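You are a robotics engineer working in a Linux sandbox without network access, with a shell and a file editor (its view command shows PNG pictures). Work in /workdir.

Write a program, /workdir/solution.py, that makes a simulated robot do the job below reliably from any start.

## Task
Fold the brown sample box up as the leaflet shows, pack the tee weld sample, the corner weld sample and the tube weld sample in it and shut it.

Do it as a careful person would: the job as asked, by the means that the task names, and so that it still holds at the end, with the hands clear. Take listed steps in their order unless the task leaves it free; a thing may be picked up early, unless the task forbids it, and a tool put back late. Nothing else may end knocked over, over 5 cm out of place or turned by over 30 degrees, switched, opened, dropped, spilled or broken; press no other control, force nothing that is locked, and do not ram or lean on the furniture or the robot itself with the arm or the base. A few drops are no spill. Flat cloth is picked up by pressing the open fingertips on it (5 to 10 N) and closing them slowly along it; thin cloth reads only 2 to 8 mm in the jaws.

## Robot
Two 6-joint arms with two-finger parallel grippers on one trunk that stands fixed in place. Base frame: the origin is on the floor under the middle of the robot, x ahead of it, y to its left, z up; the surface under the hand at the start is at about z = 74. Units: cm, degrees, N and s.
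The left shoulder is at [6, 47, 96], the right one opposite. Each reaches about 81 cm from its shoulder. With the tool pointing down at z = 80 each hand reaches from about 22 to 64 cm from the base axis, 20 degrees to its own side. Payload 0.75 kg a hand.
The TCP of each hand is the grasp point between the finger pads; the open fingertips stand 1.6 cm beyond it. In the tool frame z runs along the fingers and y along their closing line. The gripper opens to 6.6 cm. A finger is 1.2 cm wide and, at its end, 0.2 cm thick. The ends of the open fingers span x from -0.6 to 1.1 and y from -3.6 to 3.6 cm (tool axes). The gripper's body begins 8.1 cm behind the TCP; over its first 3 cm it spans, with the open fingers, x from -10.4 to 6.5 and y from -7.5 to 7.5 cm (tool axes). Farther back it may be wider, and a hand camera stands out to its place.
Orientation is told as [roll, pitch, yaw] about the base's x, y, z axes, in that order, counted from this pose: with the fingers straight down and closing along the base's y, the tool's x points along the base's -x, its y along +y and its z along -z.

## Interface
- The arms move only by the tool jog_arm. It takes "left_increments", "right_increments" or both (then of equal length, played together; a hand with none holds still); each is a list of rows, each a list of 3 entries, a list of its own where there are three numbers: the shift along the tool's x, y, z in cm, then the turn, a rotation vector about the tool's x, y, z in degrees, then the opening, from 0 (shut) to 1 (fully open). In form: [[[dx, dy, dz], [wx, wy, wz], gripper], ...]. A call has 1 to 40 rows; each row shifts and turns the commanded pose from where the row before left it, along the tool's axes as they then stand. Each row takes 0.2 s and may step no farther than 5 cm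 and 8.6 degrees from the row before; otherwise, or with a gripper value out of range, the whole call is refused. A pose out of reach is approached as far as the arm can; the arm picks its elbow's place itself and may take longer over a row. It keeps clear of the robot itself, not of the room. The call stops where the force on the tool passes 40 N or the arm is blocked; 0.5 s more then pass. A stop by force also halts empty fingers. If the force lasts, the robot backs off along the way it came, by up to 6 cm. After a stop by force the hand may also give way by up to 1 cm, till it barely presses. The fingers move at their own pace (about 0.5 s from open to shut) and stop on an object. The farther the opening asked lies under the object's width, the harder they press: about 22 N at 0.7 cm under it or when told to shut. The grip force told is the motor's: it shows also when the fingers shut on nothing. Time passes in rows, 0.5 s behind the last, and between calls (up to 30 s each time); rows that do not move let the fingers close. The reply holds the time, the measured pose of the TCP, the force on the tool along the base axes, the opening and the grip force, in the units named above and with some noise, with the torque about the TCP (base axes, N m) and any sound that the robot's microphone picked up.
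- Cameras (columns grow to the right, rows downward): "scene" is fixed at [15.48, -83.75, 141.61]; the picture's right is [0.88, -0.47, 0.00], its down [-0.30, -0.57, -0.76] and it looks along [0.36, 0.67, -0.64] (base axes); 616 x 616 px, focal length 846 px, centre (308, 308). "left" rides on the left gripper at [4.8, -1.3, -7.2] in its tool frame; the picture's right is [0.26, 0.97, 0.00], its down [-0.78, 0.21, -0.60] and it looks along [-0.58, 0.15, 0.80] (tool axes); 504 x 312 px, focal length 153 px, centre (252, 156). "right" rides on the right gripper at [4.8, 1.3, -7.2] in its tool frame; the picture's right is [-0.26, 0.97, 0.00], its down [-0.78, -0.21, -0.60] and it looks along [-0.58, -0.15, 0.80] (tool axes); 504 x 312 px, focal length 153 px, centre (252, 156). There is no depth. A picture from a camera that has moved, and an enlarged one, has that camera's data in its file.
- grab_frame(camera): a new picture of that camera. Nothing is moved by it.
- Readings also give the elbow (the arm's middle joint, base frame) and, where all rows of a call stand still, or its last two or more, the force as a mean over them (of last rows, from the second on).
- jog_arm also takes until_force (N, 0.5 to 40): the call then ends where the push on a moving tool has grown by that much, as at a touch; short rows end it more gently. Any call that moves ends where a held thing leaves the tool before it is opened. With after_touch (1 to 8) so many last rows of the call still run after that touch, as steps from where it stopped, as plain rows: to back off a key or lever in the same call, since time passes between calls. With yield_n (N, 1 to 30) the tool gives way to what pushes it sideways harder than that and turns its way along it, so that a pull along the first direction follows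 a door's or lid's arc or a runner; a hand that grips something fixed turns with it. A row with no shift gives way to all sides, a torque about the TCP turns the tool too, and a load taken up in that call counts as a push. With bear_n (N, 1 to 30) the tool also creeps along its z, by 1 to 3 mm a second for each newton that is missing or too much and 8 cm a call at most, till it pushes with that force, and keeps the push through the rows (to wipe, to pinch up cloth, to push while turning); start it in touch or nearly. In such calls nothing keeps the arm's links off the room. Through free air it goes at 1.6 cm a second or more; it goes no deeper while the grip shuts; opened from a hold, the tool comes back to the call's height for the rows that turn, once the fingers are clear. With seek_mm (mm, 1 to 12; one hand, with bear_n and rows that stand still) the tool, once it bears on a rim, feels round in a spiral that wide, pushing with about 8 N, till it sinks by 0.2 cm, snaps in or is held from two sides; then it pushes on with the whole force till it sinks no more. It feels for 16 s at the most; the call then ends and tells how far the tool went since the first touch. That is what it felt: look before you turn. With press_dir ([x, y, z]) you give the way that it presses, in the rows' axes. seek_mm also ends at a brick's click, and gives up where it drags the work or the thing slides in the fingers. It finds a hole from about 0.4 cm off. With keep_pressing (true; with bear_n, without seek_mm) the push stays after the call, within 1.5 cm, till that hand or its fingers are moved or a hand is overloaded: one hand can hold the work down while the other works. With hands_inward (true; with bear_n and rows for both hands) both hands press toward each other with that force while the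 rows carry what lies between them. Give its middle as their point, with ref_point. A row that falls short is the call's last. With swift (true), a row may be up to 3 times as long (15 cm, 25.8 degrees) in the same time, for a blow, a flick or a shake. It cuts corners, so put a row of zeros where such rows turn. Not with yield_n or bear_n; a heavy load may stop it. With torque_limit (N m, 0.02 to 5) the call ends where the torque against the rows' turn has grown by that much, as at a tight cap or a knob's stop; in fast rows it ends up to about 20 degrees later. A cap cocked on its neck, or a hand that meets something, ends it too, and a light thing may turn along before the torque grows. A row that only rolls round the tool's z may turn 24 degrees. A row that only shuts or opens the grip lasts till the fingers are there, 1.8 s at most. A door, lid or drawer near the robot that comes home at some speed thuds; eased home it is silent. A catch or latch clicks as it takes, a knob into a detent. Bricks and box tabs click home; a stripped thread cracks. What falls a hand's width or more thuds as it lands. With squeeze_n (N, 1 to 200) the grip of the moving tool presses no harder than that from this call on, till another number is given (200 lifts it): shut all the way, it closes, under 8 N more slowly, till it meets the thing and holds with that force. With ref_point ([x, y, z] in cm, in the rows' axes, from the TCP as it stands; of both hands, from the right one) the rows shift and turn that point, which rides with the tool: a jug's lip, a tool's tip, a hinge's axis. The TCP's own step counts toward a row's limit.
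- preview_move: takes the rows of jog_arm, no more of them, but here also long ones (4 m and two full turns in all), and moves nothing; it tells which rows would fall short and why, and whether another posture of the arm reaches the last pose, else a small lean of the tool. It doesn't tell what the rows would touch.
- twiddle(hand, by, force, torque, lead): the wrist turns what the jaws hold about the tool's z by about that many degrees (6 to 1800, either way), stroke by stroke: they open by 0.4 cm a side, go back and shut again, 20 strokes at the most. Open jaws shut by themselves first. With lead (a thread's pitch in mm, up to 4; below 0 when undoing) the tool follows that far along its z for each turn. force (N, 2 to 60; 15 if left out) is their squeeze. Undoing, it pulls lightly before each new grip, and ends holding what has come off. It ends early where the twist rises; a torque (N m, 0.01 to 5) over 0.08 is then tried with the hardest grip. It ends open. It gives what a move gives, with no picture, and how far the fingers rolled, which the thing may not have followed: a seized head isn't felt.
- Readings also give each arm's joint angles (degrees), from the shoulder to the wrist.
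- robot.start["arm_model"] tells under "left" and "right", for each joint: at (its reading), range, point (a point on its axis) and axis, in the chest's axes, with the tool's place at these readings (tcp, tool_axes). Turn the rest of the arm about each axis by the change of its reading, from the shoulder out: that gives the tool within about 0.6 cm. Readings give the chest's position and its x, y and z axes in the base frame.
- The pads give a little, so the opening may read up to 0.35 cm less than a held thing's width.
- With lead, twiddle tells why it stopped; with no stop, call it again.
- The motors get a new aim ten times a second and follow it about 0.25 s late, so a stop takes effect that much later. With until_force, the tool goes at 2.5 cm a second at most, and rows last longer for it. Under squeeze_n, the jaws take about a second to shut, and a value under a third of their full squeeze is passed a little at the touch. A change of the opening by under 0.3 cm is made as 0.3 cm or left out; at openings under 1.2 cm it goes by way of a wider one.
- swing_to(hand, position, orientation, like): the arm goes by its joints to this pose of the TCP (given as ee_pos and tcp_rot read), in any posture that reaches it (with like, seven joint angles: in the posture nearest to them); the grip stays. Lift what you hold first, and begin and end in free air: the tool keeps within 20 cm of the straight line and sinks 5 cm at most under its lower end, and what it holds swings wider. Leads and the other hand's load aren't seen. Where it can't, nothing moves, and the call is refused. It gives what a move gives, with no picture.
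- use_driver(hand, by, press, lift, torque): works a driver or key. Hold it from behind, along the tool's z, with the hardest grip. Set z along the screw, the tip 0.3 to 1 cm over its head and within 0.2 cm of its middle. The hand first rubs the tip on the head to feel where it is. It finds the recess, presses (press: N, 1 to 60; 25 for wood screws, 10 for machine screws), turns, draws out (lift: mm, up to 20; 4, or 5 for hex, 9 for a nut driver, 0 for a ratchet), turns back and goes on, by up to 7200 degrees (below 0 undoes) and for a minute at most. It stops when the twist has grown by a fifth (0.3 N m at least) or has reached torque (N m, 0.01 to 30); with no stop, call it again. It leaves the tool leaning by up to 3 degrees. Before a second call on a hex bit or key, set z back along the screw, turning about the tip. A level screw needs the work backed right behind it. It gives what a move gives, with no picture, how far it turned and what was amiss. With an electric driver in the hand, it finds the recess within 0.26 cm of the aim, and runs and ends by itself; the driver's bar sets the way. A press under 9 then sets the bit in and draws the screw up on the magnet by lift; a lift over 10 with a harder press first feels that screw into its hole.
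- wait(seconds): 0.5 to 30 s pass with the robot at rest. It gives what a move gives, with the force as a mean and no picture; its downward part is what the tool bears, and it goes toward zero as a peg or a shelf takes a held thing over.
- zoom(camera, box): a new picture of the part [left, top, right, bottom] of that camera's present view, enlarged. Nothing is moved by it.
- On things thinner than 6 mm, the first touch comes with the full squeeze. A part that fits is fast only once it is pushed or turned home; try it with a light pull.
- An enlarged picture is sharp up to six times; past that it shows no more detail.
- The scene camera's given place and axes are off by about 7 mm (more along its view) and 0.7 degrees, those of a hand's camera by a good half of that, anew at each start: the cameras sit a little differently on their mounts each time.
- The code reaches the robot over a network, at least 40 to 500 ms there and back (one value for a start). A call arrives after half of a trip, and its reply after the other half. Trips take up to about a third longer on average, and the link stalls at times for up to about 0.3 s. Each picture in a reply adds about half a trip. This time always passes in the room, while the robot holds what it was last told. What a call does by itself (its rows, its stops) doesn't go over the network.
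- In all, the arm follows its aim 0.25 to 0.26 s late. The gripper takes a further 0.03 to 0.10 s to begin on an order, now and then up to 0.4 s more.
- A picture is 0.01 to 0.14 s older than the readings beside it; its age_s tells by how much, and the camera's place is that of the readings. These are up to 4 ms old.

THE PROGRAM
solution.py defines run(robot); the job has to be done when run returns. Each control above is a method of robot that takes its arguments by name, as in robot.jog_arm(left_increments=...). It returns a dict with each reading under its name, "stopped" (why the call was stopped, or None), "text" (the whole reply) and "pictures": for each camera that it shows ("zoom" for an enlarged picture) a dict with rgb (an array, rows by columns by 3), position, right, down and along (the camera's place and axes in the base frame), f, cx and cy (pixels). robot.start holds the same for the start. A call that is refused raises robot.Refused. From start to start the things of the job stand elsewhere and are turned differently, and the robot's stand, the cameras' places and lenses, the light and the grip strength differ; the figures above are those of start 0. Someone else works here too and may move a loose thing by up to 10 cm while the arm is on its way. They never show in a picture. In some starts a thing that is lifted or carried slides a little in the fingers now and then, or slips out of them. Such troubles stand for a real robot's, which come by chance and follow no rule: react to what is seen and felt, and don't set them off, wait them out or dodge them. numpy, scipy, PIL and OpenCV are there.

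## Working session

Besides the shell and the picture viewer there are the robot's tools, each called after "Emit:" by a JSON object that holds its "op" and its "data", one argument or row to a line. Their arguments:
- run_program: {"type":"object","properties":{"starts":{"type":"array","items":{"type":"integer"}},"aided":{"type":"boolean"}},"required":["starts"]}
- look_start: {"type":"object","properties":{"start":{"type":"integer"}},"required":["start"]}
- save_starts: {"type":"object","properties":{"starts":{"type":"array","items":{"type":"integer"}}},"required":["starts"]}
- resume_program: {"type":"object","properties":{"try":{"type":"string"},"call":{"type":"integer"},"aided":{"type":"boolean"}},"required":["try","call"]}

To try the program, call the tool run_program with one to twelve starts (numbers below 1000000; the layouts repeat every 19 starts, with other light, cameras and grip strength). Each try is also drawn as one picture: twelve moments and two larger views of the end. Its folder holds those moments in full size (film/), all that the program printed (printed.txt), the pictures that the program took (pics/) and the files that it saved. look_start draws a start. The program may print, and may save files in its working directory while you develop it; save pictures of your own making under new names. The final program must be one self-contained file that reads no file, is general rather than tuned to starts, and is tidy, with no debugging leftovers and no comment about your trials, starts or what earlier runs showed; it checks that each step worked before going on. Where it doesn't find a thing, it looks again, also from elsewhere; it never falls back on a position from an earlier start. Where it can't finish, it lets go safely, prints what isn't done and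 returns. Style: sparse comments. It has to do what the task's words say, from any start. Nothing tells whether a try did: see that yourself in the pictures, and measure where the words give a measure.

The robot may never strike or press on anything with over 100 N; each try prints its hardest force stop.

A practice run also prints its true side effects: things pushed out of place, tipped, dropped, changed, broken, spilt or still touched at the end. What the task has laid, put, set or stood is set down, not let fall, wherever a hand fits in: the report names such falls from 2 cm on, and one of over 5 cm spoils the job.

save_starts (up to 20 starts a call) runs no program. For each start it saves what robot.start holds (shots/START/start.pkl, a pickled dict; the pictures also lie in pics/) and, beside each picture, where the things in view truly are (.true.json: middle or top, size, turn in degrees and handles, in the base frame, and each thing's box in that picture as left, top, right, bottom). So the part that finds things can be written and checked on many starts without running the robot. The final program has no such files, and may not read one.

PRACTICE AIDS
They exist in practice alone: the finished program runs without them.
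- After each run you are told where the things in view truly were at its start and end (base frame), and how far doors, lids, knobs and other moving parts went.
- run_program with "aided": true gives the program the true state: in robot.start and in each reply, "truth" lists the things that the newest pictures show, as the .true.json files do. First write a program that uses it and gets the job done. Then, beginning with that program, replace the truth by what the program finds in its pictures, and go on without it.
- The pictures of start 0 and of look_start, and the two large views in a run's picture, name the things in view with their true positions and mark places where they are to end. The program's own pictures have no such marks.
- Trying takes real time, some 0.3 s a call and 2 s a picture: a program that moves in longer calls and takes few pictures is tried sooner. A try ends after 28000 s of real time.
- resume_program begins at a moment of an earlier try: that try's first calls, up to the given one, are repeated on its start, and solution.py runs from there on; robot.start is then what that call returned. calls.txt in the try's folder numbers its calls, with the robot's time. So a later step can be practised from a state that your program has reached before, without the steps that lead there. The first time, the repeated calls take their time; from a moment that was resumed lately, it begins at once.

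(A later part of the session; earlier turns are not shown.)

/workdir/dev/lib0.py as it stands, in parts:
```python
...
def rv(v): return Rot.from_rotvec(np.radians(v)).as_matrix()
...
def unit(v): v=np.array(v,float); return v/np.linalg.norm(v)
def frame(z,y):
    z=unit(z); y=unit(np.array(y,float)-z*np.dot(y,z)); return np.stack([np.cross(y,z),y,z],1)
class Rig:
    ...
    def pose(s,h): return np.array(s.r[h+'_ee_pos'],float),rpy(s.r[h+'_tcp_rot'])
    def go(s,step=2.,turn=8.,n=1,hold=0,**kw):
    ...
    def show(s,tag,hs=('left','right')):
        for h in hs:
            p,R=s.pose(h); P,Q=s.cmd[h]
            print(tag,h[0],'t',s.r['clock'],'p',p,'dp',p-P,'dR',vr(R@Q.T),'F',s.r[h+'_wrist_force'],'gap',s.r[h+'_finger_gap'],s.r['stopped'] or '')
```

Emit:
{"op": "run_program", "data": {
  "starts": [7],
  "aided": true
}}

```text
start 7: the program ran to its end; ended at 36 s after 38 calls; force stops 0; side effects: none; picture: runs/005_start7/film.png
truly, at the start (base frame, cm): brown sample box middle [38.4, -0.5, 74.1], turned -80.0 degrees; tee weld sample middle [34.2, 21.3, 75.0], turned 0.0 degrees; brown sample box inside top [38.6, -0.5, 74.3], turned -80.0 degrees; corner weld sample middle [62.2, 21.0, 75.0], turned -143.0 degrees; tube weld sample middle [40.5, -18.0, 75.0], turned -156.0 degrees; brown sample box right front ear middle [32.8, -12.8, 74.1], turned to -0.0 degrees (shut 90.0, open 0.0); brown sample box right side middle [40.5, -11.4, 74.1], turned to 0.0 degrees (shut 90.0, open 0.0); brown sample box front wall middle [30.9, -1.9, 74.1], turned to -0.0 degrees (shut 90.0, open 0.0); brown sample box wall top middle [28.7, -2.3, 74.1], turned to -0.0 degrees (shut 90.0, open 0.0); brown sample box inner wall middle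 [26.5, -2.7, 74.1], turned to -0.0 degrees (shut 90.0, open 0.0); brown sample box right back ear middle [47.9, -10.0, 74.1], turned to 0.0 degrees (shut 90.0, open 0.0); brown sample box left front ear middle [28.8, 9.0, 74.1], turned to -0.0 degrees (shut 90.0, open 0.0); brown sample box left side middle [36.4, 10.4, 74.1], turned to 0.0 degrees (shut 90.0, open 0.0); brown sample box back wall middle [45.9, 0.9, 74.1], turned to -0.0 degrees (shut 90.0, open 0.0); brown sample box left back ear middle [43.8, 11.8, 74.1], turned to 0.0 degrees (shut 90.0, open 0.0); brown sample box right lid wing middle [55.0, -7.7, 74.1], turned to 0.0 degrees (shut 90.0, open 0.0)
truly, at the end (base frame, cm): brown sample box middle [38.5, -0.5, 74.2], turned -80.0 degrees; tee weld sample middle [34.2, 21.3, 75.0], turned 0.0 degrees; brown sample box inside top [38.6, -0.5, 74.3], turned -80.0 degrees; corner weld sample middle [62.2, 21.0, 75.0], turned -143.0 degrees; tube weld sample middle [40.5, -18.0, 75.0], turned -156.0 degrees; brown sample box right side middle [40.5, -11.4, 74.2], turned to -0.0 degrees (shut 90.0, open 0.0); brown sample box right front ear middle [32.8, -12.8, 74.2], turned to 0.1 degrees (shut 90.0, open 0.0); brown sample box right back ear middle [47.9, -10.1, 74.2], turned to 0.1 degrees (shut 90.0, open 0.0); brown sample box front wall middle [31.0, -1.9, 74.2], turned to 0.0 degrees (shut 90.0, open 0.0); brown sample box wall top middle [28.7, -2.3, 74.2], turned to -0.0 degrees (shut 90.0, open 0.0); brown sample box back wall middle [46.0, 0.9, 74.2], turned to 0.0 degrees (shut 90.0, open 0.0); brown sample box inner wall middle [26.5, -2.7, 74.2], turned to -0.0 degrees (shut 90.0, open 0.0); brown sample box right lid wing middle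 [55.0, -7.7, 74.2], turned to -0.0 degrees (shut 90.0, open 0.0); brown sample box lid middle [52.9, 2.1, 74.2], turned to 0.0 degrees (shut 90.0, open 0.0); brown sample box left side middle [36.5, 10.4, 74.1], turned to 0.0 degrees (shut 90.0, open 0.0); brown sample box left front ear middle [28.8, 9.0, 74.2], turned to 0.0 degrees (shut 90.0, open 0.0)
truly, parts that move: brown sample box right front ear turns from 90 (shut) to 0 (open) degrees: -0 at the start, -0 to 0.1 on the way, 0.1 at the end; brown sample box right side turns from 90 (shut) to 0 (open) degrees: 0 at the start, -0.1 to 0 on the way, -0 at the end; brown sample box front wall turns from 90 (shut) to 0 (open) degrees: -0 at the start, -0 to -0 on the way, 0 at the end; brown sample box wall top turns from 90 (shut) to 0 (open) degrees: -0 at the start, -0 to -0 on the way, -0 at the end; brown sample box inner wall turns from 90 (shut) to 0 (open) degrees: -0 at the start, -0 to -0 on the way, -0 at the end; brown sample box right back ear turns from 90 (shut) to 0 (open) degrees: 0 at the start, 0 to 0.1 on the way, 0.1 at the end; brown sample box left front ear turns from 90 (shut) to 0 (open) degrees: -0 at the start, -0 to -0 on the way, 0 at the end; brown sample box left side turns from 90 (shut) to 0 (open) degrees: 0 at the start, 0 to 0 on the way, 0 at the end
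33.4  -11.72  95.81] dp [ 0.11 -0.17 -0.48] dR [-0.7   0.5   0.01] F [2.0, 1.9, -2.1] gap 6.6 
-z r t 21.8 p [ 33.44 -11.63  95.8 ] dp [ 0.15 -0.08 -0.29] dR [-0.5   0.3   0.01] F [2.7, 1.9, -0.8] gap 6.6 
-z r t 22.6 p [ 33.52 -11.53  95.81] dp [ 0.23  0.02 -0.08] dR [-0.2  0.1  0. ] F [4.8, 6.5, 1.8] gap 6.6 
-z r t 23.4 p [ 33.53 -11.52  95.61] dp [ 0.24  0.03 -0.08] dR [ 0.  -0.1 -0. ] F [5.5, 6.3, 2.9] gap 6.6 
-z r t 24.3 p [ 33.52 -11.52  95.46] dp [ 0.23  0.03 -0.03] dR [ 0.  -0.1 -0. ] F [4.6, 5.1, 2.6] gap 6.6 
tilt r t 27.3 p [ 39.8  -13.91  84.19] dp [-0.2   0.09  0.19] dR [ 0.11  0.17 -0.09] F [-7.7, -3.7, 2.3] gap 0.0 
taken
['stopped', 'text', 'taken', 'truth', 'pictures']
clock: 32.0
left_ee_pos: [31.57, 16.03, 103.83]
left_tcp_rot: [1.0, 0.7, -0.2]
left_wrist_force: [-0.4, 1.1, -1.1]
left_ft_torque: [-0.08, 0.03, 0.01]
left_finger_gap: 6.6
left_grip_force: 0.1
left_joint angles: [50.5, 9.1, 0.0, 82.6, -0.1, 89.6, 50.2]
left_elbow: [12.79, 38.79, 124.71]
right_ee_pos: [40.03, -13.67, 76.54]
right_tcp_rot: [0.3, -34.4, 89.7]
right_wrist_force: [-0.8, 1.1, -0.7]
right_ft_torque: [0.01, -0.17, -0.03]
right_finger_gap: 0.0
right_grip_force: 24.5
right_joint angles: [32.9, 35.8, 0.0, 106.8, 61.3, 32.7, -108.7]
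right_elbow: [24.81, -34.8, 116.92]
right joints allow a turn about the tool's z of: [280.0, -60.0]
chest position: [-0.0, 0.02, 96.02]
chest axes: [[1.0, 0.0, 0.0], [0.0, 1.0, -0.0001], [0.0, 0.0001, 1.0]]
stopped in row 5 (right hand): the force on the tool changed by as much as was asked; the commanded pose now lies on the row's line, as far along as the tool got
touch r t 32.0 p [ 40.03 -13.67  76.54] dp [0.03 0.33 2.54] dR [ 0.71  0.25 -0.13] F [-0.8, 1.1, -0.7] gap 0.0 stopped in row 5 (right hand): the force on the tool changed by as much as was asked; the commanded pose now lies on the row's line, as far along as the tool got
still r t 33.5 p [ 40.02 -13.68  76.55] dp [0.02 0.32 2.55] dR [0.61 0.17 0.01] F [0.8, 1.3, -0.1] gap 0.0 
{'position': array([ 38.69, -21.79,  79.86]), 'right': array([-0.97,  0.21,  0.15]), 'down': array([0.21, 0.31, 0.93]), 'along': array([ 0.15,  0.93, -0.34]), 'f': 319.0, 'cx': 204.2, 'cy': 199.7, 'age_s': 0.039} (312, 504, 3)
up r t 35.5 p [ 39.56 -13.99  83.61] dp [-0.44  0.01  1.61] dR [-0.19  1.08  0.32] F [-0.7, 0.6, -5.4] gap 0.0 
right hand would fall short: row 1 (row 1: joint 2 at its end (1 is at the shoulder); short by 22.6 cm and 0.0 degrees; no clear posture reaches the last pose from here)
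```

```bash
cd /workdir; d=$(ls -d runs/* | tail -1); cat $d/printed.txt; ls $d $d/pics
```

```text
clock: 1.2
left_ee_pos: [31.47, 16.06, 103.84]
left_tcp_rot: [1.1, 1.0, -0.2]
left_wrist_force: [-3.0, 2.9, -2.2]
left_ft_torque: [-0.05, -0.1, 0.03]
left_finger_gap: 6.6
left_grip_force: 0.1
left_joint angles: [50.5, 9.0, 0.0, 82.7, 0.1, 89.7, 50.2]
left_elbow: [12.69, 38.78, 124.7]
right_ee_pos: [33.43, -11.38, 96.0]
right_tcp_rot: [-0.4, 0.3, 0.3]
right_wrist_force: [2.0, 0.5, 4.1]
right_ft_torque: [-0.04, 0.09, 0.07]
right_finger_gap: 6.6
right_grip_force: 0.0
right_joint angles: [52.4, 19.9, 0.0, 82.1, 0.0, 78.6, 52.0]
right_elbow: [15.59, -34.49, 122.21]
right joints allow a turn about the tool's z of: [120.0, -220.0]
chest position: [-0.0, 0.01, 96.02]
chest axes: [[1.0, 0.0, 0.0], [0.0, 1.0, 0.0], [0.0, 0.0, 1.0]]
['stopped', 'text', 'clock', 'left_ee_pos', 'left_tcp_rot', 'left_wrist_force', 'left_ft_torque', 'left_finger_gap', 'left_grip_force', 'left_joint angles', 'left_elbow', 'right_ee_pos', 'right_tcp_rot', 'right_wrist_force', 'right_ft_torque', 'right_finger_gap', 'right_grip_force', 'right_joint angles', 'right_elbow', "right joints allow a turn about the tool's z of", 'chest position', 'chest axes', 'truth', 'pictures'] []
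a l t 1.2 p [ 31.47  16.06 103.84] dp [-0.05  0.02  0.01] dR [ 0.1  0.2 -0. ] F [-3.0, 2.9, -2.2] gap 6.6 
a r t 1.2 p [ 33.43 -11.38  96.  ] dp [0.14 0.17 0.51] dR [ 0.6  -0.5  -0.01] F [2.0, 0.5, 4.1] gap 6.6 
still r t 2.1 p [ 33.41 -11.4   95.91] dp [0.12 0.15 0.42] dR [ 0.6  -0.5  -0.01] F [2.1, 1.8, 3.2] gap 6.6 
still r t 3.0 p [ 33.4  -11.42  95.87] dp [0.11 0.13 0.38] dR [ 0.5  -0.4  -0.01] F [1.7, 2.1, 4.0] gap 6.6 
still r t 3.8 p [ 33.39 -11.41  95.86] dp [0.1  0.14 0.37] dR [ 0.5  -0.4  -0.01] F [2.2, 1.1, 3.2] gap 6.6 
+x r t 4.7 p [ 33.41 -11.42  95.71] dp [-0.08  0.13  0.22] dR [ 0.4 -0.3 -0. ] F [-3.1, -4.8, 0.5] gap 6.6 
+x r t 5.5 p [ 33.45 -11.48  95.64] dp [-0.24  0.07  0.15] dR [ 0.2 -0.2  0.1] F [-6.6, -6.3, -1.9] gap 6.6 
+x r t 6.4 p [ 33.55 -11.54  95.53] dp [-0.34  0.01  0.04] dR [ 0.1 -0.1 -0. ] F [-7.9, -8.2, -2.6] gap 6.6 
+x r t 7.2 p [ 33.75 -11.6   95.62] dp [-0.34 -0.05  0.13] dR [ 0.1 -0.1 -0. ] F [-8.6, -7.4, -1.8] gap 6.6 
+x r t 8.1 p [ 33.97 -11.55  95.55] dp [-0.32  0.    0.06] dR [ 0.1 -0.1 -0. ] F [-8.5, -8.5, -1.9] gap 6.6 
+x r t 8.9 p [ 34.19 -11.59  95.64] dp [-0.3  -0.04  0.15] dR [ 0.1 -0.1 -0. ] F [-7.4, -8.5, -1.9] gap 6.6 
-x r t 9.8 p [ 34.2  -11.59  95.64] dp [-0.09 -0.04  0.15] dR [ 0.1 -0.1 -0. ] F [-2.7, -3.3, -1.4] gap 6.6 
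-x r t 10.6 p [ 34.2  -11.59  95.64] dp [ 0.11 -0.04  0.15] dR [ 0.1 -0.1 -0. ] F [-0.4, -1.4, 0.3] gap 6.6 
-x r t 11.5 p [ 34.17 -11.54  95.6 ] dp [0.28 0.01 0.11] dR [ 0.2 -0.2 -0.1] F [5.4, 4.6, 1.9] gap 6.6 
-x r t 12.3 p [ 34.   -11.61  95.36] dp [ 0.31 -0.06 -0.13] dR [0. 0. 0.] F [5.2, 6.1, 1.0] gap 6.6 
-x r t 13.2 p [ 33.75 -11.53  95.27] dp [ 0.26  0.02 -0.22] dR [-0.2  0.1  0. ] F [7.3, 7.2, 0.9] gap 6.6 
-x r t 14.0 p [ 33.62 -11.63  95.07] dp [ 0.33 -0.08 -0.42] dR [-0.4   0.3   0.01] F [7.9, 9.6, 0.8] gap 6.6 
+z r t 14.8 p [ 33.58 -11.57  95.08] dp [ 0.29 -0.02 -0.61] dR [-0.4   0.3   0.01] F [5.7, 7.0, -2.4] gap 6.6 
+z r t 15.8 p [ 33.49 -11.64  95.25] dp [ 0.2  -0.09 -0.64] dR [-0.5   0.3   0.01] F [5.5, 6.3, -2.6] gap 6.6 
+z r t 16.6 p [ 33.39 -11.71  95.28] dp [ 0.1  -0.16 -0.81] dR [-0.7   0.5   0.01] F [2.3, 3.3, -3.7] gap 6.6 
+z r t 17.5 p [ 33.31 -11.83  95.35] dp [ 0.02 -0.28 -0.94] dR [-1.    0.69  0.02] F [0.8, -0.7, -4.8] gap 6.6 
+z r t 18.3 p [ 33.35 -11.79  95.52] dp [ 0.06 -0.24 -0.97] dR [-1.    0.69  0.02] F [1.0, 0.7, -4.7] gap 6.6 
+z r t 19.2 p [ 33.32 -11.8   95.74] dp [ 0.03 -0.25 -0.95] dR [-1.    0.69  0.02] F [0.2, 0.3, -5.2] gap 6.6 
-z r t 20.1 p [ 33.33 -11.78  95.78] dp [ 0.04 -0.23 -0.71] dR [-0.9   0.7   0.02] F [0.8, 0.9, -2.9] gap 6.6 
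-z r t 20.9 p [ 33.4  -11.72  95.81] dp [ 0.11 -0.17 -0.48] dR [-0.7   0.5   0.01] F [2.0, 1.9, -2.1] gap 6.6 
-z r t 21.8 p [ 33.44 -11.63  95.8 ] dp [ 0.15 -0.08 -0.29] dR [-0.5   0.3   0.01] F [2.7, 1.9, -0.8] gap 6.6 
-z r t 22.6 p [ 33.52 -11.53  95.81] dp [ 0.23  0.02 -0.08] dR [-0.2  0.1  0. ] F [4.8, 6.5, 1.8] gap 6.6 
-z r t 23.4 p [ 33.53 -11.52  95.61] dp [ 0.24  0.03 -0.08] dR [ 0.  -0.1 -0. ] F [5.5, 6.3, 2.9] gap 6.6 
-z r t 24.3 p [ 33.52 -11.52  95.46] dp [ 0.23  0.03 -0.03] dR [ 0.  -0.1 -0. ] F [4.6, 5.1, 2.6] gap 6.6 
tilt r t 27.3 p [ 39.8  -13.91  84.19] dp [-0.2   0.09  0.19] dR [ 0.11  0.17 -0.09] F [-7.7, -3.7, 2.3] gap 0.0 
taken
['stopped', 'text', 'taken', 'truth', 'pictures']
clock: 32.0
left_ee_pos: [31.57, 16.03, 103.83]
left_tcp_rot: [1.0, 0.7, -0.2]
left_wrist_force: [-0.4, 1.1, -1.1]
left_ft_torque: [-0.08, 0.03, 0.01]
left_finger_gap: 6.6
left_grip_force: 0.1
left_joint angles: [50.5, 9.1, 0.0, 82.6, -0.1, 89.6, 50.2]
left_elbow: [12.79, 38.79, 124.71]
right_ee_pos: [40.03, -13.67, 76.54]
right_tcp_rot: [0.3, -34.4, 89.7]
right_wrist_force: [-0.8, 1.1, -0.7]
right_ft_torque: [0.01, -0.17, -0.03]
right_finger_gap: 0.0
right_grip_force: 24.5
right_joint angles: [32.9, 35.8, 0.0, 106.8, 61.3, 32.7, -108.7]
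right_elbow: [24.81, -34.8, 116.92]
right joints allow a turn about the tool's z of: [280.0, -60.0]
chest position: [-0.0, 0.02, 96.02]
chest axes: [[1.0, 0.0, 0.0], [0.0, 1.0, -0.0001], [0.0, 0.0001, 1.0]]
stopped in row 5 (right hand): the force on the tool changed by as much as was asked; the commanded pose now lies on the row's line, as far along as the tool got
touch r t 32.0 p [ 40.03 -13.67  76.54] dp [0.03 0.33 2.54] dR [ 0.71  0.25 -0.13] F [-0.8, 1.1, -0.7] gap 0.0 stopped in row 5 (right hand): the force on the tool changed by as much as was asked; the commanded pose now lies on the row's line, as far along as the tool got
still r t 33.5 p [ 40.02 -13.68  76.55] dp [0.02 0.32 2.55] dR [0.61 0.17 0.01] F [0.8, 1.3, -0.1] gap 0.0 
{'position': array([ 38.69, -21.79,  79.86]), 'right': array([-0.97,  0.21,  0.15]), 'down': array([0.21, 0.31, 0.93]), 'along': array([ 0.15,  0.93, -0.34]), 'f': 319.0, 'cx': 204.2, 'cy': 199.7, 'age_s': 0.039} (312, 504, 3)
up r t 35.5 p [ 39.56 -13.99  83.61] dp [-0.44  0.01  1.61] dR [-0.19  1.08  0.32] F [-0.7, 0.6, -5.4] gap 0.0 
right hand would fall short: row 1 (row 1: joint 2 at its end (1 is at the shoulder); short by 22.6 cm and 0.0 degrees; no clear posture reaches the last pose from here)
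runs/005_start7:
calls.txt
film
film.png
pics
printed.txt
solution.py

runs/005_start7/pics:
000_left.json
000_left.png
000_right.json
000_right.png
000_scene.json
000_scene.png
035_scene.json
035_scene.png
036_right.json
036_right.png
040_scene.json
040_scene.png
041_right.json
041_right.png
042_zoom.json
042_zoom.png
```

```bash
cd /workdir; cat > dev/mont.py <<'E'
import sys,glob
from PIL import Image,ImageDraw
# usage: mont.py cols width files...
cols=int(sys.argv[1]); w=int(sys.argv[2]); fs=sys.argv[3:]
ims=[Image.open(f).convert('RGB') for f in fs]
ims=[i.resize((w,int(i.height*w/i.width)),Image.LANCZOS) for i in ims]
rows=[ims[i:i+cols] for i in range(0,len(ims),cols)]
H=[max(i.height for i in r) for r in rows]
W=Image.new('RGB',(cols*w,sum(H))); d=ImageDraw.Draw(W); k=0
for j,r in enumerate(rows):
    for i,im in enumerate(r):
        W.paste(im,(i*w,sum(H[:j]))); d.text((i*w+3,sum(H[:j])+2),fs[k].split('/')[-1][:-4],fill=(255,255,0)); k+=1
W.save('/tmp/m.png')
E
d=runs/005_start7/pics; python3 dev/mont.py 2 616 $d/035_scene.png $d/040_scene.png $d/041_right.png $d/042_zoom.png
```

```text
(no output)
```

View /tmp/m.png

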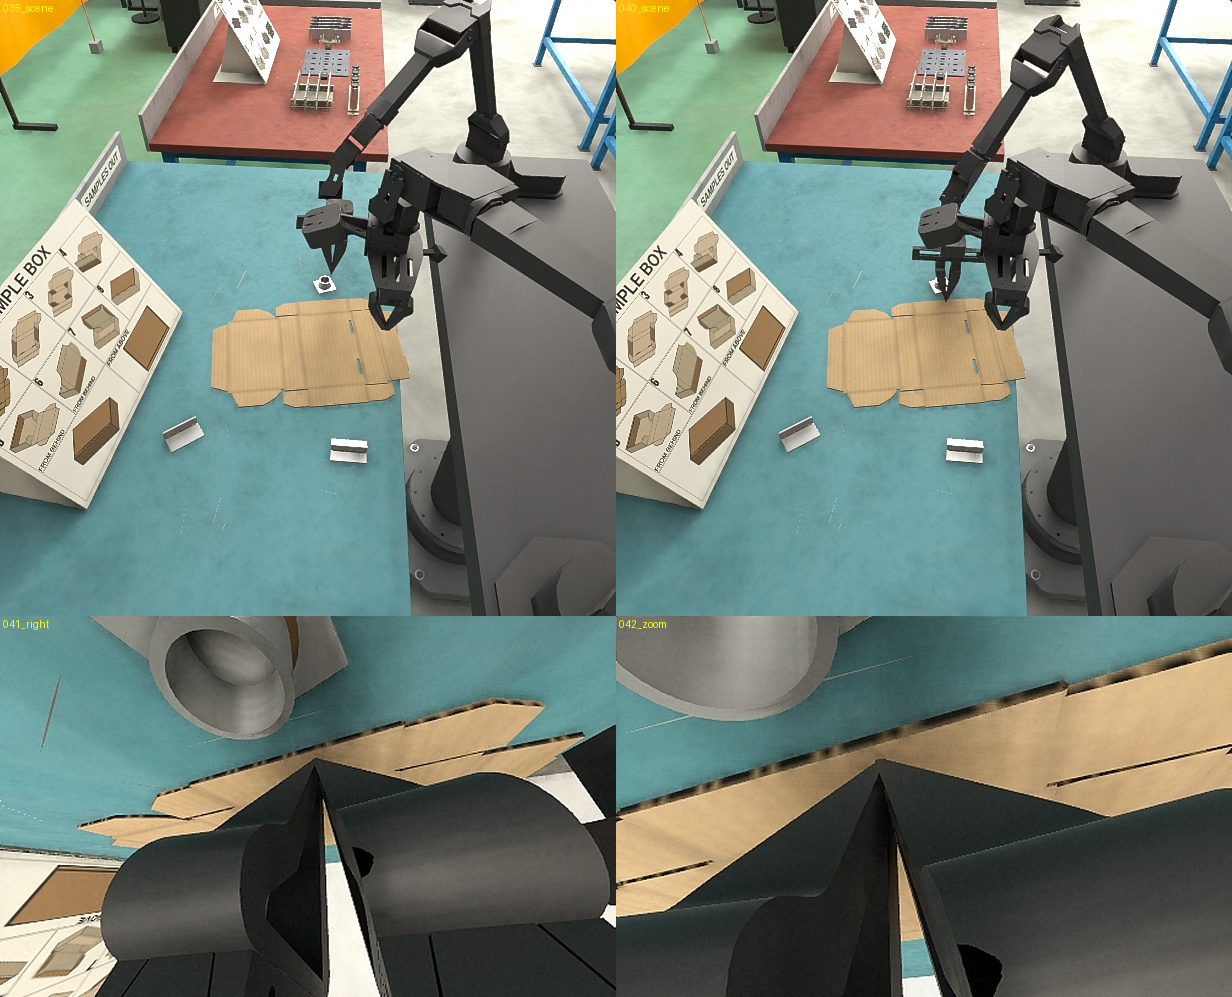

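```bash
cd /workdir; cat >> dev/lib0.py <<'E'
_log=open('log.txt','w')
def print(*a):
    _log.write(' '.join(str(x) for x in a)+'\n'); _log.flush()
def proj(c,P):
    d=np.asarray(P,float)-c['position']; z=d@c['along']
    return np.stack([c['cx']+c['f']*(d@c['right'])/z, c['cy']+c['f']*(d@c['down'])/z],-1)
def zoom_at(g,P,half):
    c=g.robot.start['pictures']['scene']; u,v=proj(c,P); s=half*c['f']/((np.array(P)-c['position'])@c['along'])
    s=min(s,307); u=np.clip(u,s,616-s); v=np.clip(v,s,616-s)
    return g.robot.zoom(camera='scene',box=[int(u-s),int(v-s),int(u+s),int(v+s)])
E
cat > dev/e2.py <<'E'
def run(robot):
    g=Rig(robot)
    c=robot.start['pictures']['scene']
    g.go(right=([30,-30,100],))
    P=np.array([37.,22,105]); a=unit(P-c['position']); print(a)
    z=unit(np.array([0,0,-1.])-a*(-a[2])); y=np.cross(z,a)
    for k,ang in enumerate([0,90,180]):
        Q=frame(z,y)@rv([0,0,ang])
        if k==0 and Q[1,0]<0: y=-y; Q=frame(z,y)
        for op in (1.,0.):
            g.go(left=(P,Q,op),hold=3); g.show('v',['left'])
            zoom_at(g,P-z*8,14); zoom_at(g,P-z*2,5)
            pickle.dump({k:v for k,v in g.r.items()},open(f'r{k}_{int(op)}.pkl','wb'))
E
cat dev/lib0.py dev/e2.py > solution.py
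```

```text
(no output)
```

Emit:
{"op": "run_program", "data": {
  "starts": [7]
}}

```text
start 7: the program ran to its end; ended at 20 s after 19 calls; force stops 0; side effects: none; picture: runs/006_start7/film.png
truly, at the start (base frame, cm): brown sample box middle [38.4, -0.5, 74.1], turned -80.0 degrees; tee weld sample middle [34.2, 21.3, 75.0], turned 0.0 degrees; brown sample box inside top [38.6, -0.5, 74.3], turned -80.0 degrees; corner weld sample middle [62.2, 21.0, 75.0], turned -143.0 degrees; tube weld sample middle [40.5, -18.0, 75.0], turned -156.0 degrees; brown sample box right front ear middle [32.8, -12.8, 74.1], turned to -0.0 degrees (shut 90.0, open 0.0); brown sample box right side middle [40.5, -11.4, 74.1], turned to 0.0 degrees (shut 90.0, open 0.0); brown sample box front wall middle [30.9, -1.9, 74.1], turned to -0.0 degrees (shut 90.0, open 0.0); brown sample box wall top middle [28.7, -2.3, 74.1], turned to -0.0 degrees (shut 90.0, open 0.0); brown sample box inner wall middle [26.5, -2.7, 74.1], turned to -0.0 degrees (shut 90.0, open 0.0); brown sample box right back ear middle [47.9, -10.0, 74.1], turned to 0.0 degrees (shut 90.0, open 0.0); brown sample box left front ear middle [28.8, 9.0, 74.1], turned to -0.0 degrees (shut 90.0, open 0.0); brown sample box left side middle [36.4, 10.4, 74.1], turned to 0.0 degrees (shut 90.0, open 0.0); brown sample box back wall middle [45.9, 0.9, 74.1], turned to -0.0 degrees (shut 90.0, open 0.0); brown sample box left back ear middle [43.8, 11.8, 74.1], turned to 0.0 degrees (shut 90.0, open 0.0); brown sample box right lid wing middle [55.0, -7.7, 74.1], turned to 0.0 degrees (shut 90.0, open 0.0)
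truly, at the end (base frame, cm): brown sample box middle [38.4, -0.5, 74.1], turned -80.0 degrees; tee weld sample middle [34.2, 21.3, 75.0], turned 0.0 degrees; brown sample box inside top [38.6, -0.5, 74.3], turned -80.0 degrees; corner weld sample middle [62.2, 21.0, 75.0], turned -143.0 degrees; tube weld sample middle [40.5, -18.0, 75.0], turned -156.0 degrees; brown sample box right front ear middle [32.8, -12.8, 74.1], turned to -0.0 degrees (shut 90.0, open 0.0); brown sample box left side middle [36.4, 10.4, 74.1], turned to 0.0 degrees (shut 90.0, open 0.0); brown sample box left back ear middle [43.8, 11.8, 74.1], turned to 0.0 degrees (shut 90.0, open 0.0); brown sample box left front ear middle [28.8, 9.0, 74.1], turned to -0.0 degrees (shut 90.0, open 0.0); brown sample box right side middle [40.5, -11.4, 74.1], turned to 0.0 degrees (shut 90.0, open 0.0); brown sample box left lid wing middle [51.3, 12.2, 74.1], turned to 0.0 degrees (shut 90.0, open 0.0); brown sample box right back ear middle [47.9, -10.0, 74.1], turned to 0.0 degrees (shut 90.0, open 0.0); brown sample box back wall middle [45.9, 0.9, 74.1], turned to -0.0 degrees (shut 90.0, open 0.0); brown sample box inner wall middle [26.5, -2.7, 74.1], turned to -0.0 degrees (shut 90.0, open 0.0); brown sample box front wall middle [30.9, -1.9, 74.1], turned to -0.0 degrees (shut 90.0, open 0.0); brown sample box wall top middle [28.7, -2.3, 74.1], turned to -0.0 degrees (shut 90.0, open 0.0)
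truly, parts that move: brown sample box right front ear turns from 90 (shut) to 0 (open) degrees: -0 at the start, -0 to -0 on the way, -0 at the end; brown sample box right side turns from 90 (shut) to 0 (open) degrees: 0 at the start, 0 to 0 on the way, 0 at the end; brown sample box front wall turns from 90 (shut) to 0 (open) degrees: -0 at the start, -0 to -0 on the way, -0 at the end; brown sample box wall top turns from 90 (shut) to 0 (open) degrees: -0 at the start, -0 to -0 on the way, -0 at the end; brown sample box inner wall turns from 90 (shut) to 0 (open) degrees: -0 at the start, -0 to -0 on the way, -0 at the end; brown sample box right back ear turns from 90 (shut) to 0 (open) degrees: 0 at the start, 0 to 0 on the way, 0 at the end; brown sample box left front ear turns from 90 (shut) to 0 (open) degrees: -0 at the start, -0 to -0 on the way, -0 at the end; brown sample box left side turns from 90 (shut) to 0 (open) degrees: 0 at the start, 0 to 0 on the way, 0 at the end
```

```bash
cd /workdir; d=$(ls -d runs/* | tail -1); cat $d/log.txt; ls $d; python3 dev/mont.py 4 450 $d/pics/*zoom.png
```

```text
[-0.01 -0.66 -0.75]
v l t 5.5 p [ 35.78  20.84 104.67] dp [-1.22 -1.16 -0.33] dR [-9.19 -8.76 19.9 ] F [-9.3, 10.4, -4.1] gap 6.6 
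v l t 7.8 p [ 35.73  20.76 104.69] dp [-1.27 -1.24 -0.31] dR [-9.05 -8.94 19.69] F [-4.0, 5.0, -1.1] gap 0.0 
v l t 11.8 p [ 35.81  20.72 104.63] dp [-1.19 -1.28 -0.37] dR [-9.27 -9.18 19.72] F [-0.5, 0.4, 1.6] gap 6.6 
v l t 14.1 p [ 35.84  20.75 104.64] dp [-1.16 -1.25 -0.36] dR [-9.09 -9.13 19.54] F [-2.8, 3.1, -0.6] gap 0.0 
v l t 17.1 p [ 35.72  20.68 104.57] dp [-1.28 -1.32 -0.43] dR [ -6.84 -29.98  41.04] F [-2.9, 3.6, -0.3] gap 6.56 
v l t 19.3 p [ 35.7   20.61 104.56] dp [-1.3  -1.39 -0.44] dR [ -6.91 -29.62  40.83] F [-8.2, 10.1, -4.1] gap 0.0 
calls.txt
film
film.png
log.txt
pics
printed.txt
r0_0.pkl
r0_1.pkl
r1_0.pkl
r1_1.pkl
r2_0.pkl
r2_1.pkl
solution.py
```

View /tmp/m.png

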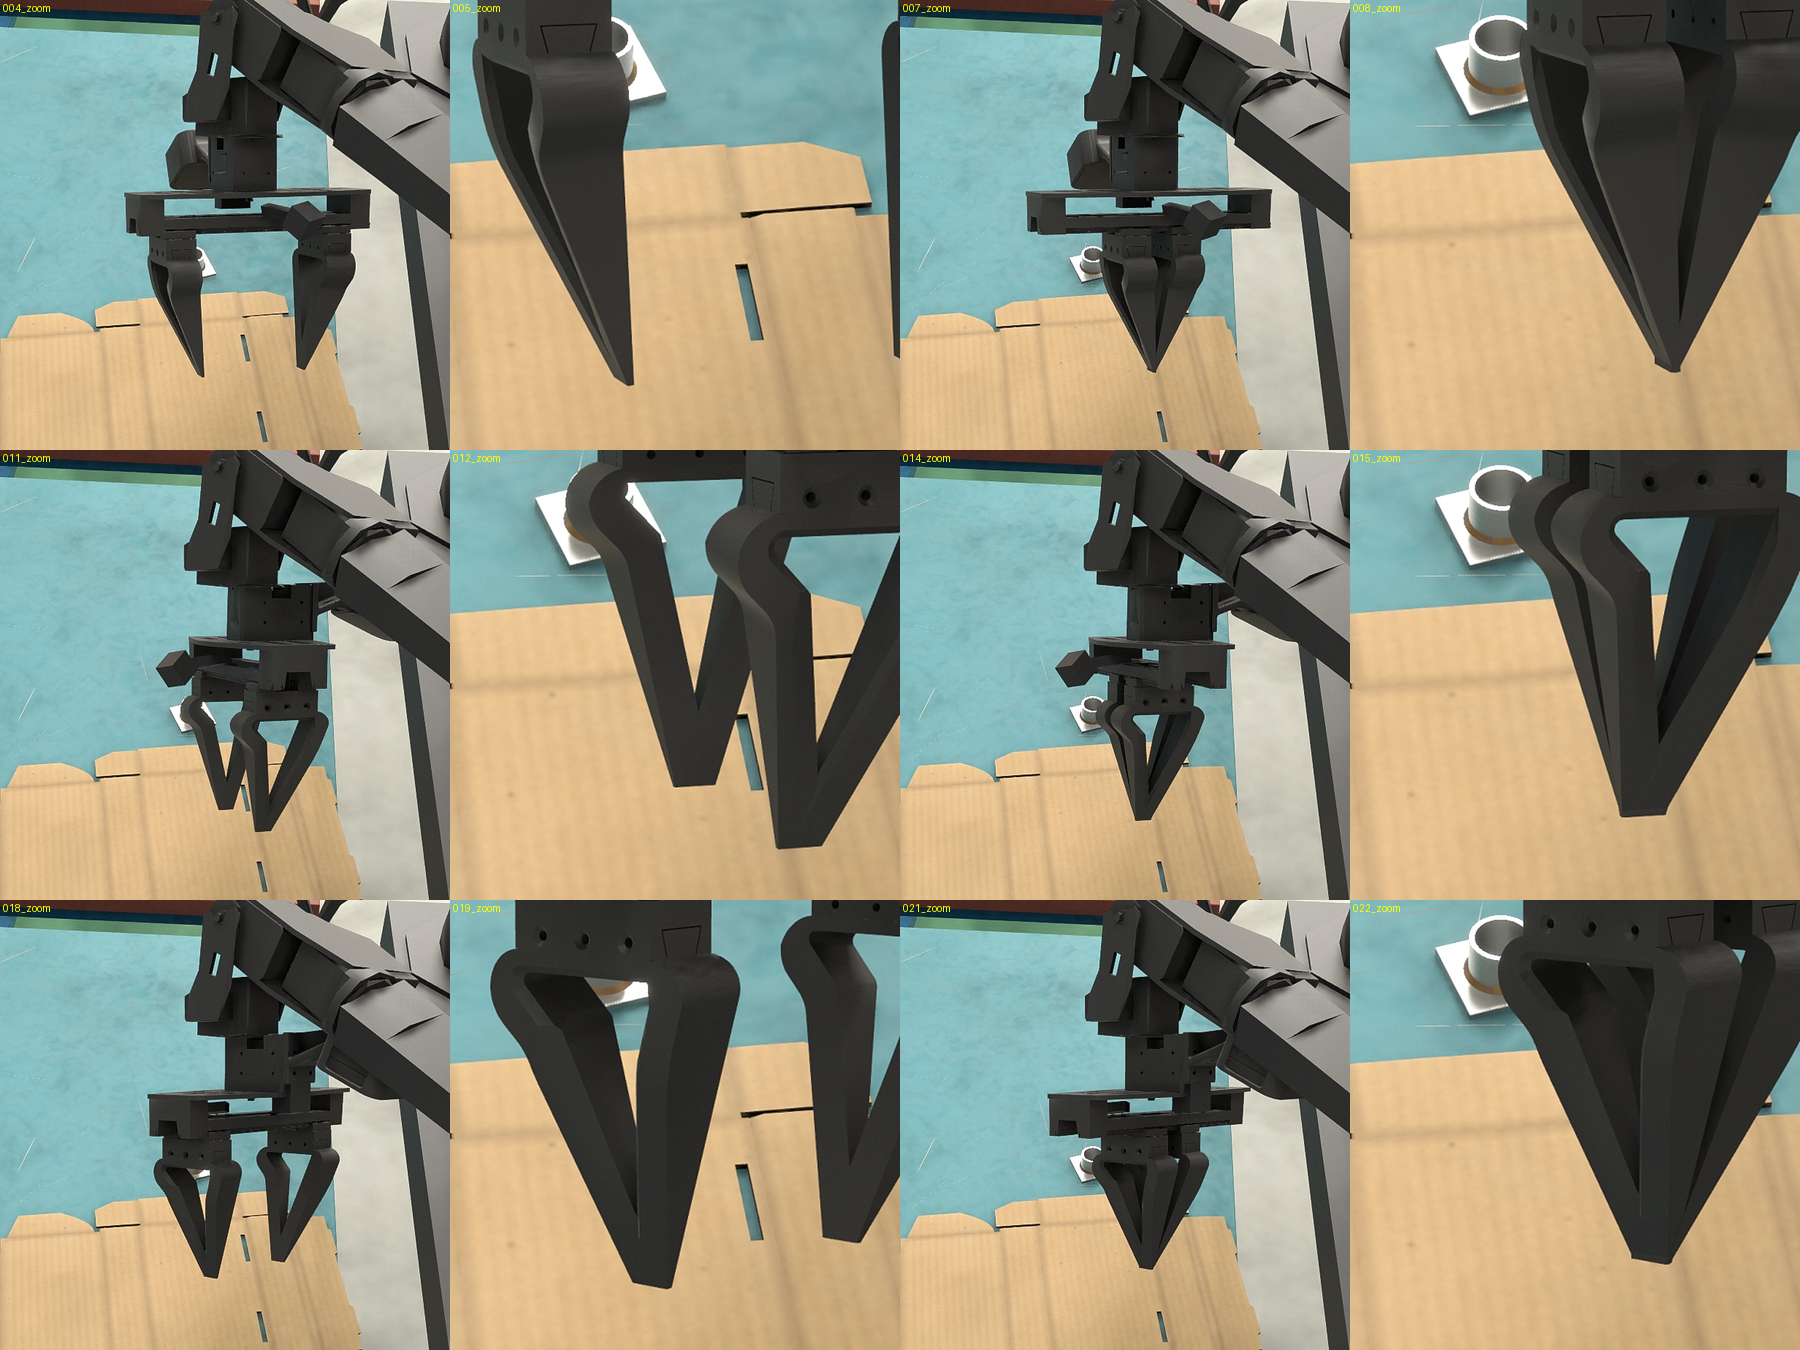

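```bash
cd /workdir; cat >> dev/lib0.py <<'E'
def truth(g,cam='scene'):
    r=g.robot.grab_frame(camera=cam); return tparse(r)
def tparse(r):
    t=r['truth']; t=t['things'] if isinstance(t,dict) else t
    return {x['name'].replace('brown sample box ','').replace('brown sample box','box'):x for x in t}
def angs(T): return ' '.join(f"{''.join(w[0] for w in k.split())}{'' if k!='lid' else 'id'}={v['now']:.0f}" for k,v in sorted(T.items()) if 'now' in v)+(f" box={T['box']['centre']} yaw {T['box']['yaw']} tilt {T['box']['tilt']}" if 'box' in T else '')
def boxframe(T):
    b=T['box']; return np.array([*b['centre'][:2],74.]),rv([0,0,b['yaw']])
def servo(g,h,P,Q=None,it=3,tol=0.1,axes=(1,1,1),**kw):
    P=np.array(P,float)
    for i in range(it):
        p,R=g.pose(h); e=(P-p)*axes
        if np.linalg.norm(e)<tol: break
        g.go(**{h:(g.cmd[h][0]+e,Q)},**kw)
def touch(g,h,d,f=5):
    p0=g.cmd[h][0].copy(); d=np.array(d,float)
    r=g.go(**{h:(p0+d,)},until_force=f)
    if r['stopped']:
        u=unit(d); g.cmd[h]=(p0+u*((g.pose(h)[0]-p0)@u),g.cmd[h][1])
    return bool(r['stopped'])
E
cat > dev/e3.py <<'E'
def run(robot):
    g=Rig(robot); T=tparse(robot.start); o,B=boxframe(T); W=lambda *p:o+B@np.array(p,float)
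    def tool(lean): return frame(B@[np.sin(np.radians(lean)),0,-np.cos(np.radians(lean))],B@[-1,0,0])
    QL,QR=tool(40),tool(-35)
    tip=np.array([0.25,0,1.6])
    g.go(left=(W(-15,0,8)-QL@tip,QL,0),right=(W(3,0,6)-QR@tip,QR,0))
    servo(g,'right',W(3,0,4)-QR@tip); touch(g,'right',[0,0,-6]); g.show('hold',['right'])
    print('tip',B.T@(g.pose('right')[0]+g.pose('right')[1]@tip-o))
    g.go(right=(g.cmd['right'][0]+[0,0,-1],)); g.show('hold',['right'])
    servo(g,'left',W(-15,0,4)-QL@tip); touch(g,'left',[0,0,-6]); g.show('table',['left'])
    tp=lambda: B.T@(g.pose('left')[0]+g.pose('left')[1]@tip-o)
    print('tip',tp()); z0=tp()[2]
    zoom_at(g,W(-12,0,1),9)
    for i in range(6):
        g.go(left=(g.cmd['left'][0]+B@[0.45,0,0],)); print('slide',tp(),g.r['left_wrist_force'])
    print(angs(tparse(zoom_at(g,W(-12,0,1),9))))
    c=B.T@(g.cmd['left'][0]+QL@tip-o); print('cmd',c)
    for a in range(10,150,10):
        r=3.2
        d=np.array([-9.15-r*np.cos(np.radians(a)),0,z0+r*np.sin(np.radians(a))+0.3])
        g.go(left=(W(*d)-QL@tip,)); print(a,tp(),g.r['left_wrist_force'])
        if a%20==0: print(angs(tparse(zoom_at(g,W(-9,0,1),9))))
    g.go(left=(W(-12,0,8)-QL@tip,)); print(angs(tparse(zoom_at(g,W(-9,0,1),9))))
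    robot.wait(seconds=20); print(angs(truth(g)))
E
cat dev/lib0.py dev/e3.py > solution.py
```

```text
(no output)
```

Emit:
{"op": "run_program", "data": {
  "starts": [7],
  "aided": true
}}

```text
start 7: the program ran to its end; ended at 54 s after 41 calls; force stops 0; side effects: lab box is still touched; picture: runs/007_start7/film.png
truly, at the start (base frame, cm): brown sample box middle [38.4, -0.5, 74.1], turned -80.0 degrees; tee weld sample middle [34.2, 21.3, 75.0], turned 0.0 degrees; brown sample box inside top [38.6, -0.5, 74.3], turned -80.0 degrees; corner weld sample middle [62.2, 21.0, 75.0], turned -143.0 degrees; tube weld sample middle [40.5, -18.0, 75.0], turned -156.0 degrees; brown sample box right front ear middle [32.8, -12.8, 74.1], turned to -0.0 degrees (shut 90.0, open 0.0); brown sample box right side middle [40.5, -11.4, 74.1], turned to 0.0 degrees (shut 90.0, open 0.0); brown sample box front wall middle [30.9, -1.9, 74.1], turned to -0.0 degrees (shut 90.0, open 0.0); brown sample box wall top middle [28.7, -2.3, 74.1], turned to -0.0 degrees (shut 90.0, open 0.0); brown sample box inner wall middle [26.5, -2.7, 74.1], turned to -0.0 degrees (shut 90.0, open 0.0); brown sample box right back ear middle [47.9, -10.0, 74.1], turned to 0.0 degrees (shut 90.0, open 0.0); brown sample box left front ear middle [28.8, 9.0, 74.1], turned to -0.0 degrees (shut 90.0, open 0.0); brown sample box left side middle [36.4, 10.4, 74.1], turned to 0.0 degrees (shut 90.0, open 0.0); brown sample box back wall middle [45.9, 0.9, 74.1], turned to -0.0 degrees (shut 90.0, open 0.0); brown sample box left back ear middle [43.8, 11.8, 74.1], turned to 0.0 degrees (shut 90.0, open 0.0); brown sample box right lid wing middle [55.0, -7.7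, 74.1], turned to 0.0 degrees (shut 90.0, open 0.0)
truly, at the end (base frame, cm): brown sample box middle [38.7, -0.1, 74.1], turned -80.0 degrees; tee weld sample middle [34.2, 21.3, 75.0], turned 0.0 degrees; brown sample box inside top [38.9, -0.1, 74.3], turned -80.0 degrees; corner weld sample middle [62.2, 21.0, 75.0], turned -143.0 degrees; tube weld sample middle [40.5, -18.0, 75.0], turned -156.0 degrees; brown sample box front wall middle [31.2, -1.5, 74.2], turned to 0.0 degrees (shut 90.0, open 0.0); brown sample box right side middle [40.7, -11.1, 74.2], turned to 0.0 degrees (shut 90.0, open 0.0); brown sample box back wall middle [46.2, 1.2, 74.2], turned to 0.0 degrees (shut 90.0, open 0.0); brown sample box left side middle [36.7, 10.8, 74.2], turned to 0.0 degrees (shut 90.0, open 0.0); brown sample box wall top middle [28.9, -1.9, 74.2], turned to -0.0 degrees (shut 90.0, open 0.0); brown sample box right front ear middle [33.1, -12.4, 74.2], turned to -0.0 degrees (shut 90.0, open 0.0); brown sample box right back ear middle [48.1, -9.7, 74.2], turned to 0.0 degrees (shut 90.0, open 0.0); brown sample box left front ear middle [29.1, 9.4, 74.2], turned to 0.0 degrees (shut 90.0, open 0.0); brown sample box inner wall middle [26.7, -2.3, 74.2], turned to -0.0 degrees (shut 90.0, open 0.0); brown sample box left back ear middle [44.1, 12.1, 74.2], turned to 0.1 degrees (shut 90.0, open 0.0); brown sample box lid middle [53.2, 2.5, 74.2], turned to -0.0 degrees (shut 90.0, open 0.0)
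truly, parts that move: brown sample box right front ear turns from 90 (shut) to 0 (open) degrees: -0 at the start, -0 to -0 on the way, -0 at the end; brown sample box right side turns from 90 (shut) to 0 (open) degrees: 0 at the start, 0 to 0 on the way, 0 at the end; brown sample box front wall turns from 90 (shut) to 0 (open) degrees: -0 at the start, -0 to -0 on the way, 0 at the end; brown sample box wall top turns from 90 (shut) to 0 (open) degrees: -0 at the start, -0 to -0 on the way, -0 at the end; brown sample box inner wall turns from 90 (shut) to 0 (open) degrees: -0 at the start, -0 to -0 on the way, -0 at the end; brown sample box right back ear turns from 90 (shut) to 0 (open) degrees: 0 at the start, 0 to 0 on the way, 0 at the end; brown sample box left front ear turns from 90 (shut) to 0 (open) degrees: -0 at the start, -0 to -0 on the way, 0 at the end; brown sample box left side turns from 90 (shut) to 0 (open) degrees: 0 at the start, 0 to 0 on the way, 0 at the end
```

```bash
cd /workdir; d=$(ls -d runs/* | tail -1); cat $d/log.txt; python3 dev/mont.py 5 360 $d/pics/*zoom.png
```

```text
hold r t 6.4 p [39.53 -4.08 76.14] dp [-0.14  0.36  0.  ] dR [ 0.49  0.09 -0.1 ] F [1.5, 2.1, -0.9] gap 0.0 stopped in row 3 (right hand): the force on the tool changed by as much as was asked; the commanded pose now lies on the row's line, as far along as the tool got
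tip [2.79 0.24 0.84]
hold r t 7.3 p [39.62 -3.99 76.13] dp [-0.05  0.45  0.99] dR [ 0.76 -0.27  0.2 ] F [-7.4, -8.3, 11.4] gap 0.0 
table l t 12.1 p [35.36 15.69 76.97] dp [-0.05 -0.66  0.  ] dR [-0.17  0.38 -0.3 ] F [1.8, -1.8, -6.9] gap 0.0 stopped in row 2 (left hand): the force on the tool changed by as much as was asked; the commanded pose now lies on the row's line, as far along as the tool got
tip [-15.44  -0.45   1.75]
slide [-15.35  -0.32   1.84] [-2.4, 2.4, -3.1]
slide [-14.91  -0.24   2.03] [-3.6, 3.5, -1.4]
slide [-14.41  -0.24   2.21] [-4.7, 4.0, 2.2]
slide [-13.97  -0.14   2.39] [-5.6, 5.6, 2.7]
slide [-13.42  -0.2    2.46] [-6.2, 5.1, 3.6]
slide [-13.02  -0.1    2.42] [-6.9, 4.8, 3.3]
bw=0 fw=0 iw=-0 lbe=0 lfe=0 ls=0 lid=0 rbe=0 rfe=0 rs=0 wt=-0 box=[38.7, -0.1, 74.1] yaw -80.0 tilt 0
cmd [-13.39  -0.27   1.74]
10 [-12.13  -0.04   2.78] [-3.2, 3.8, -1.5]
20 [-12.13  -0.1    2.8 ] [-1.0, 1.8, -6.2]
bw=0 fw=0 iw=-0 lbe=0 lfe=0 ls=0 lid=0 rbe=0 rfe=0 rs=0 wt=-0 box=[38.7, -0.1, 74.1] yaw -80.0 tilt 0
30 [-11.87  -0.17   3.29] [-1.0, 1.9, -6.3]
40 [-11.61  -0.13   3.77] [-1.2, 2.4, -5.9]
bw=0 fw=0 iw=-0 lbe=0 lfe=0 ls=0 lid=0 rbe=0 rfe=0 rs=0 wt=-0 box=[38.7, -0.1, 74.1] yaw -80.0 tilt 0
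50 [-11.24  -0.14   4.13] [-1.1, 0.7, -5.6]
60 [-10.76  -0.12   4.48] [-0.3, 1.7, -6.0]
bw=0 fw=0 iw=-0 lbe=0 lfe=0 ls=0 lid=0 rbe=0 rfe=0 rs=0 wt=-0 box=[38.7, -0.1, 74.1] yaw -80.0 tilt 0
70 [-10.21  -0.14   4.75] [-0.7, 2.6, -4.7]
80 [-9.68 -0.04  5.09] [-1.4, 2.6, -4.8]
bw=0 fw=0 iw=-0 lbe=0 lfe=0 ls=0 lid=0 rbe=0 rfe=0 rs=0 wt=-0 box=[38.7, -0.1, 74.1] yaw -80.0 tilt 0
90 [-9.06 -0.08  5.43] [-3.9, 4.0, -1.2]
100 [-8.4   0.08  5.89] [-5.9, 6.4, 2.8]
bw=0 fw=0 iw=-0 lbe=0 lfe=0 ls=0 lid=-0 rbe=0 rfe=0 rs=0 wt=-0 box=[38.7, -0.1, 74.1] yaw -80.0 tilt 0
110 [-7.83  0.2   5.75] [-6.3, 7.2, 3.7]
120 [-7.27  0.13  5.44] [-5.8, 6.2, 3.9]
bw=0 fw=0 iw=-0 lbe=0 lfe=0 ls=0 lid=-0 rbe=0 rfe=0 rs=0 wt=-0 box=[38.7, -0.1, 74.1] yaw -80.0 tilt 0
130 [-6.84  0.15  5.14] [-5.6, 6.8, 3.1]
140 [-6.45  0.23  4.7 ] [-5.6, 5.6, 4.2]
bw=0 fw=0 iw=-0 lbe=0 lfe=0 ls=0 lid=-0 rbe=0 rfe=0 rs=0 wt=-0 box=[38.7, -0.1, 74.1] yaw -80.0 tilt 0
bw=0 fw=0 iw=-0 lbe=0 lfe=0 ls=0 lid=-0 rbe=0 rfe=0 rs=0 wt=-0 box=[38.7, -0.1, 74.1] yaw -80.0 tilt 0
bw=0 fw=0 iw=-0 lbe=0 lfe=0 ls=0 lid=-0 rbe=0 rfe=-0 rs=0 wt=-0 box=[38.7, -0.1, 74.1] yaw -80.0 tilt 0
```

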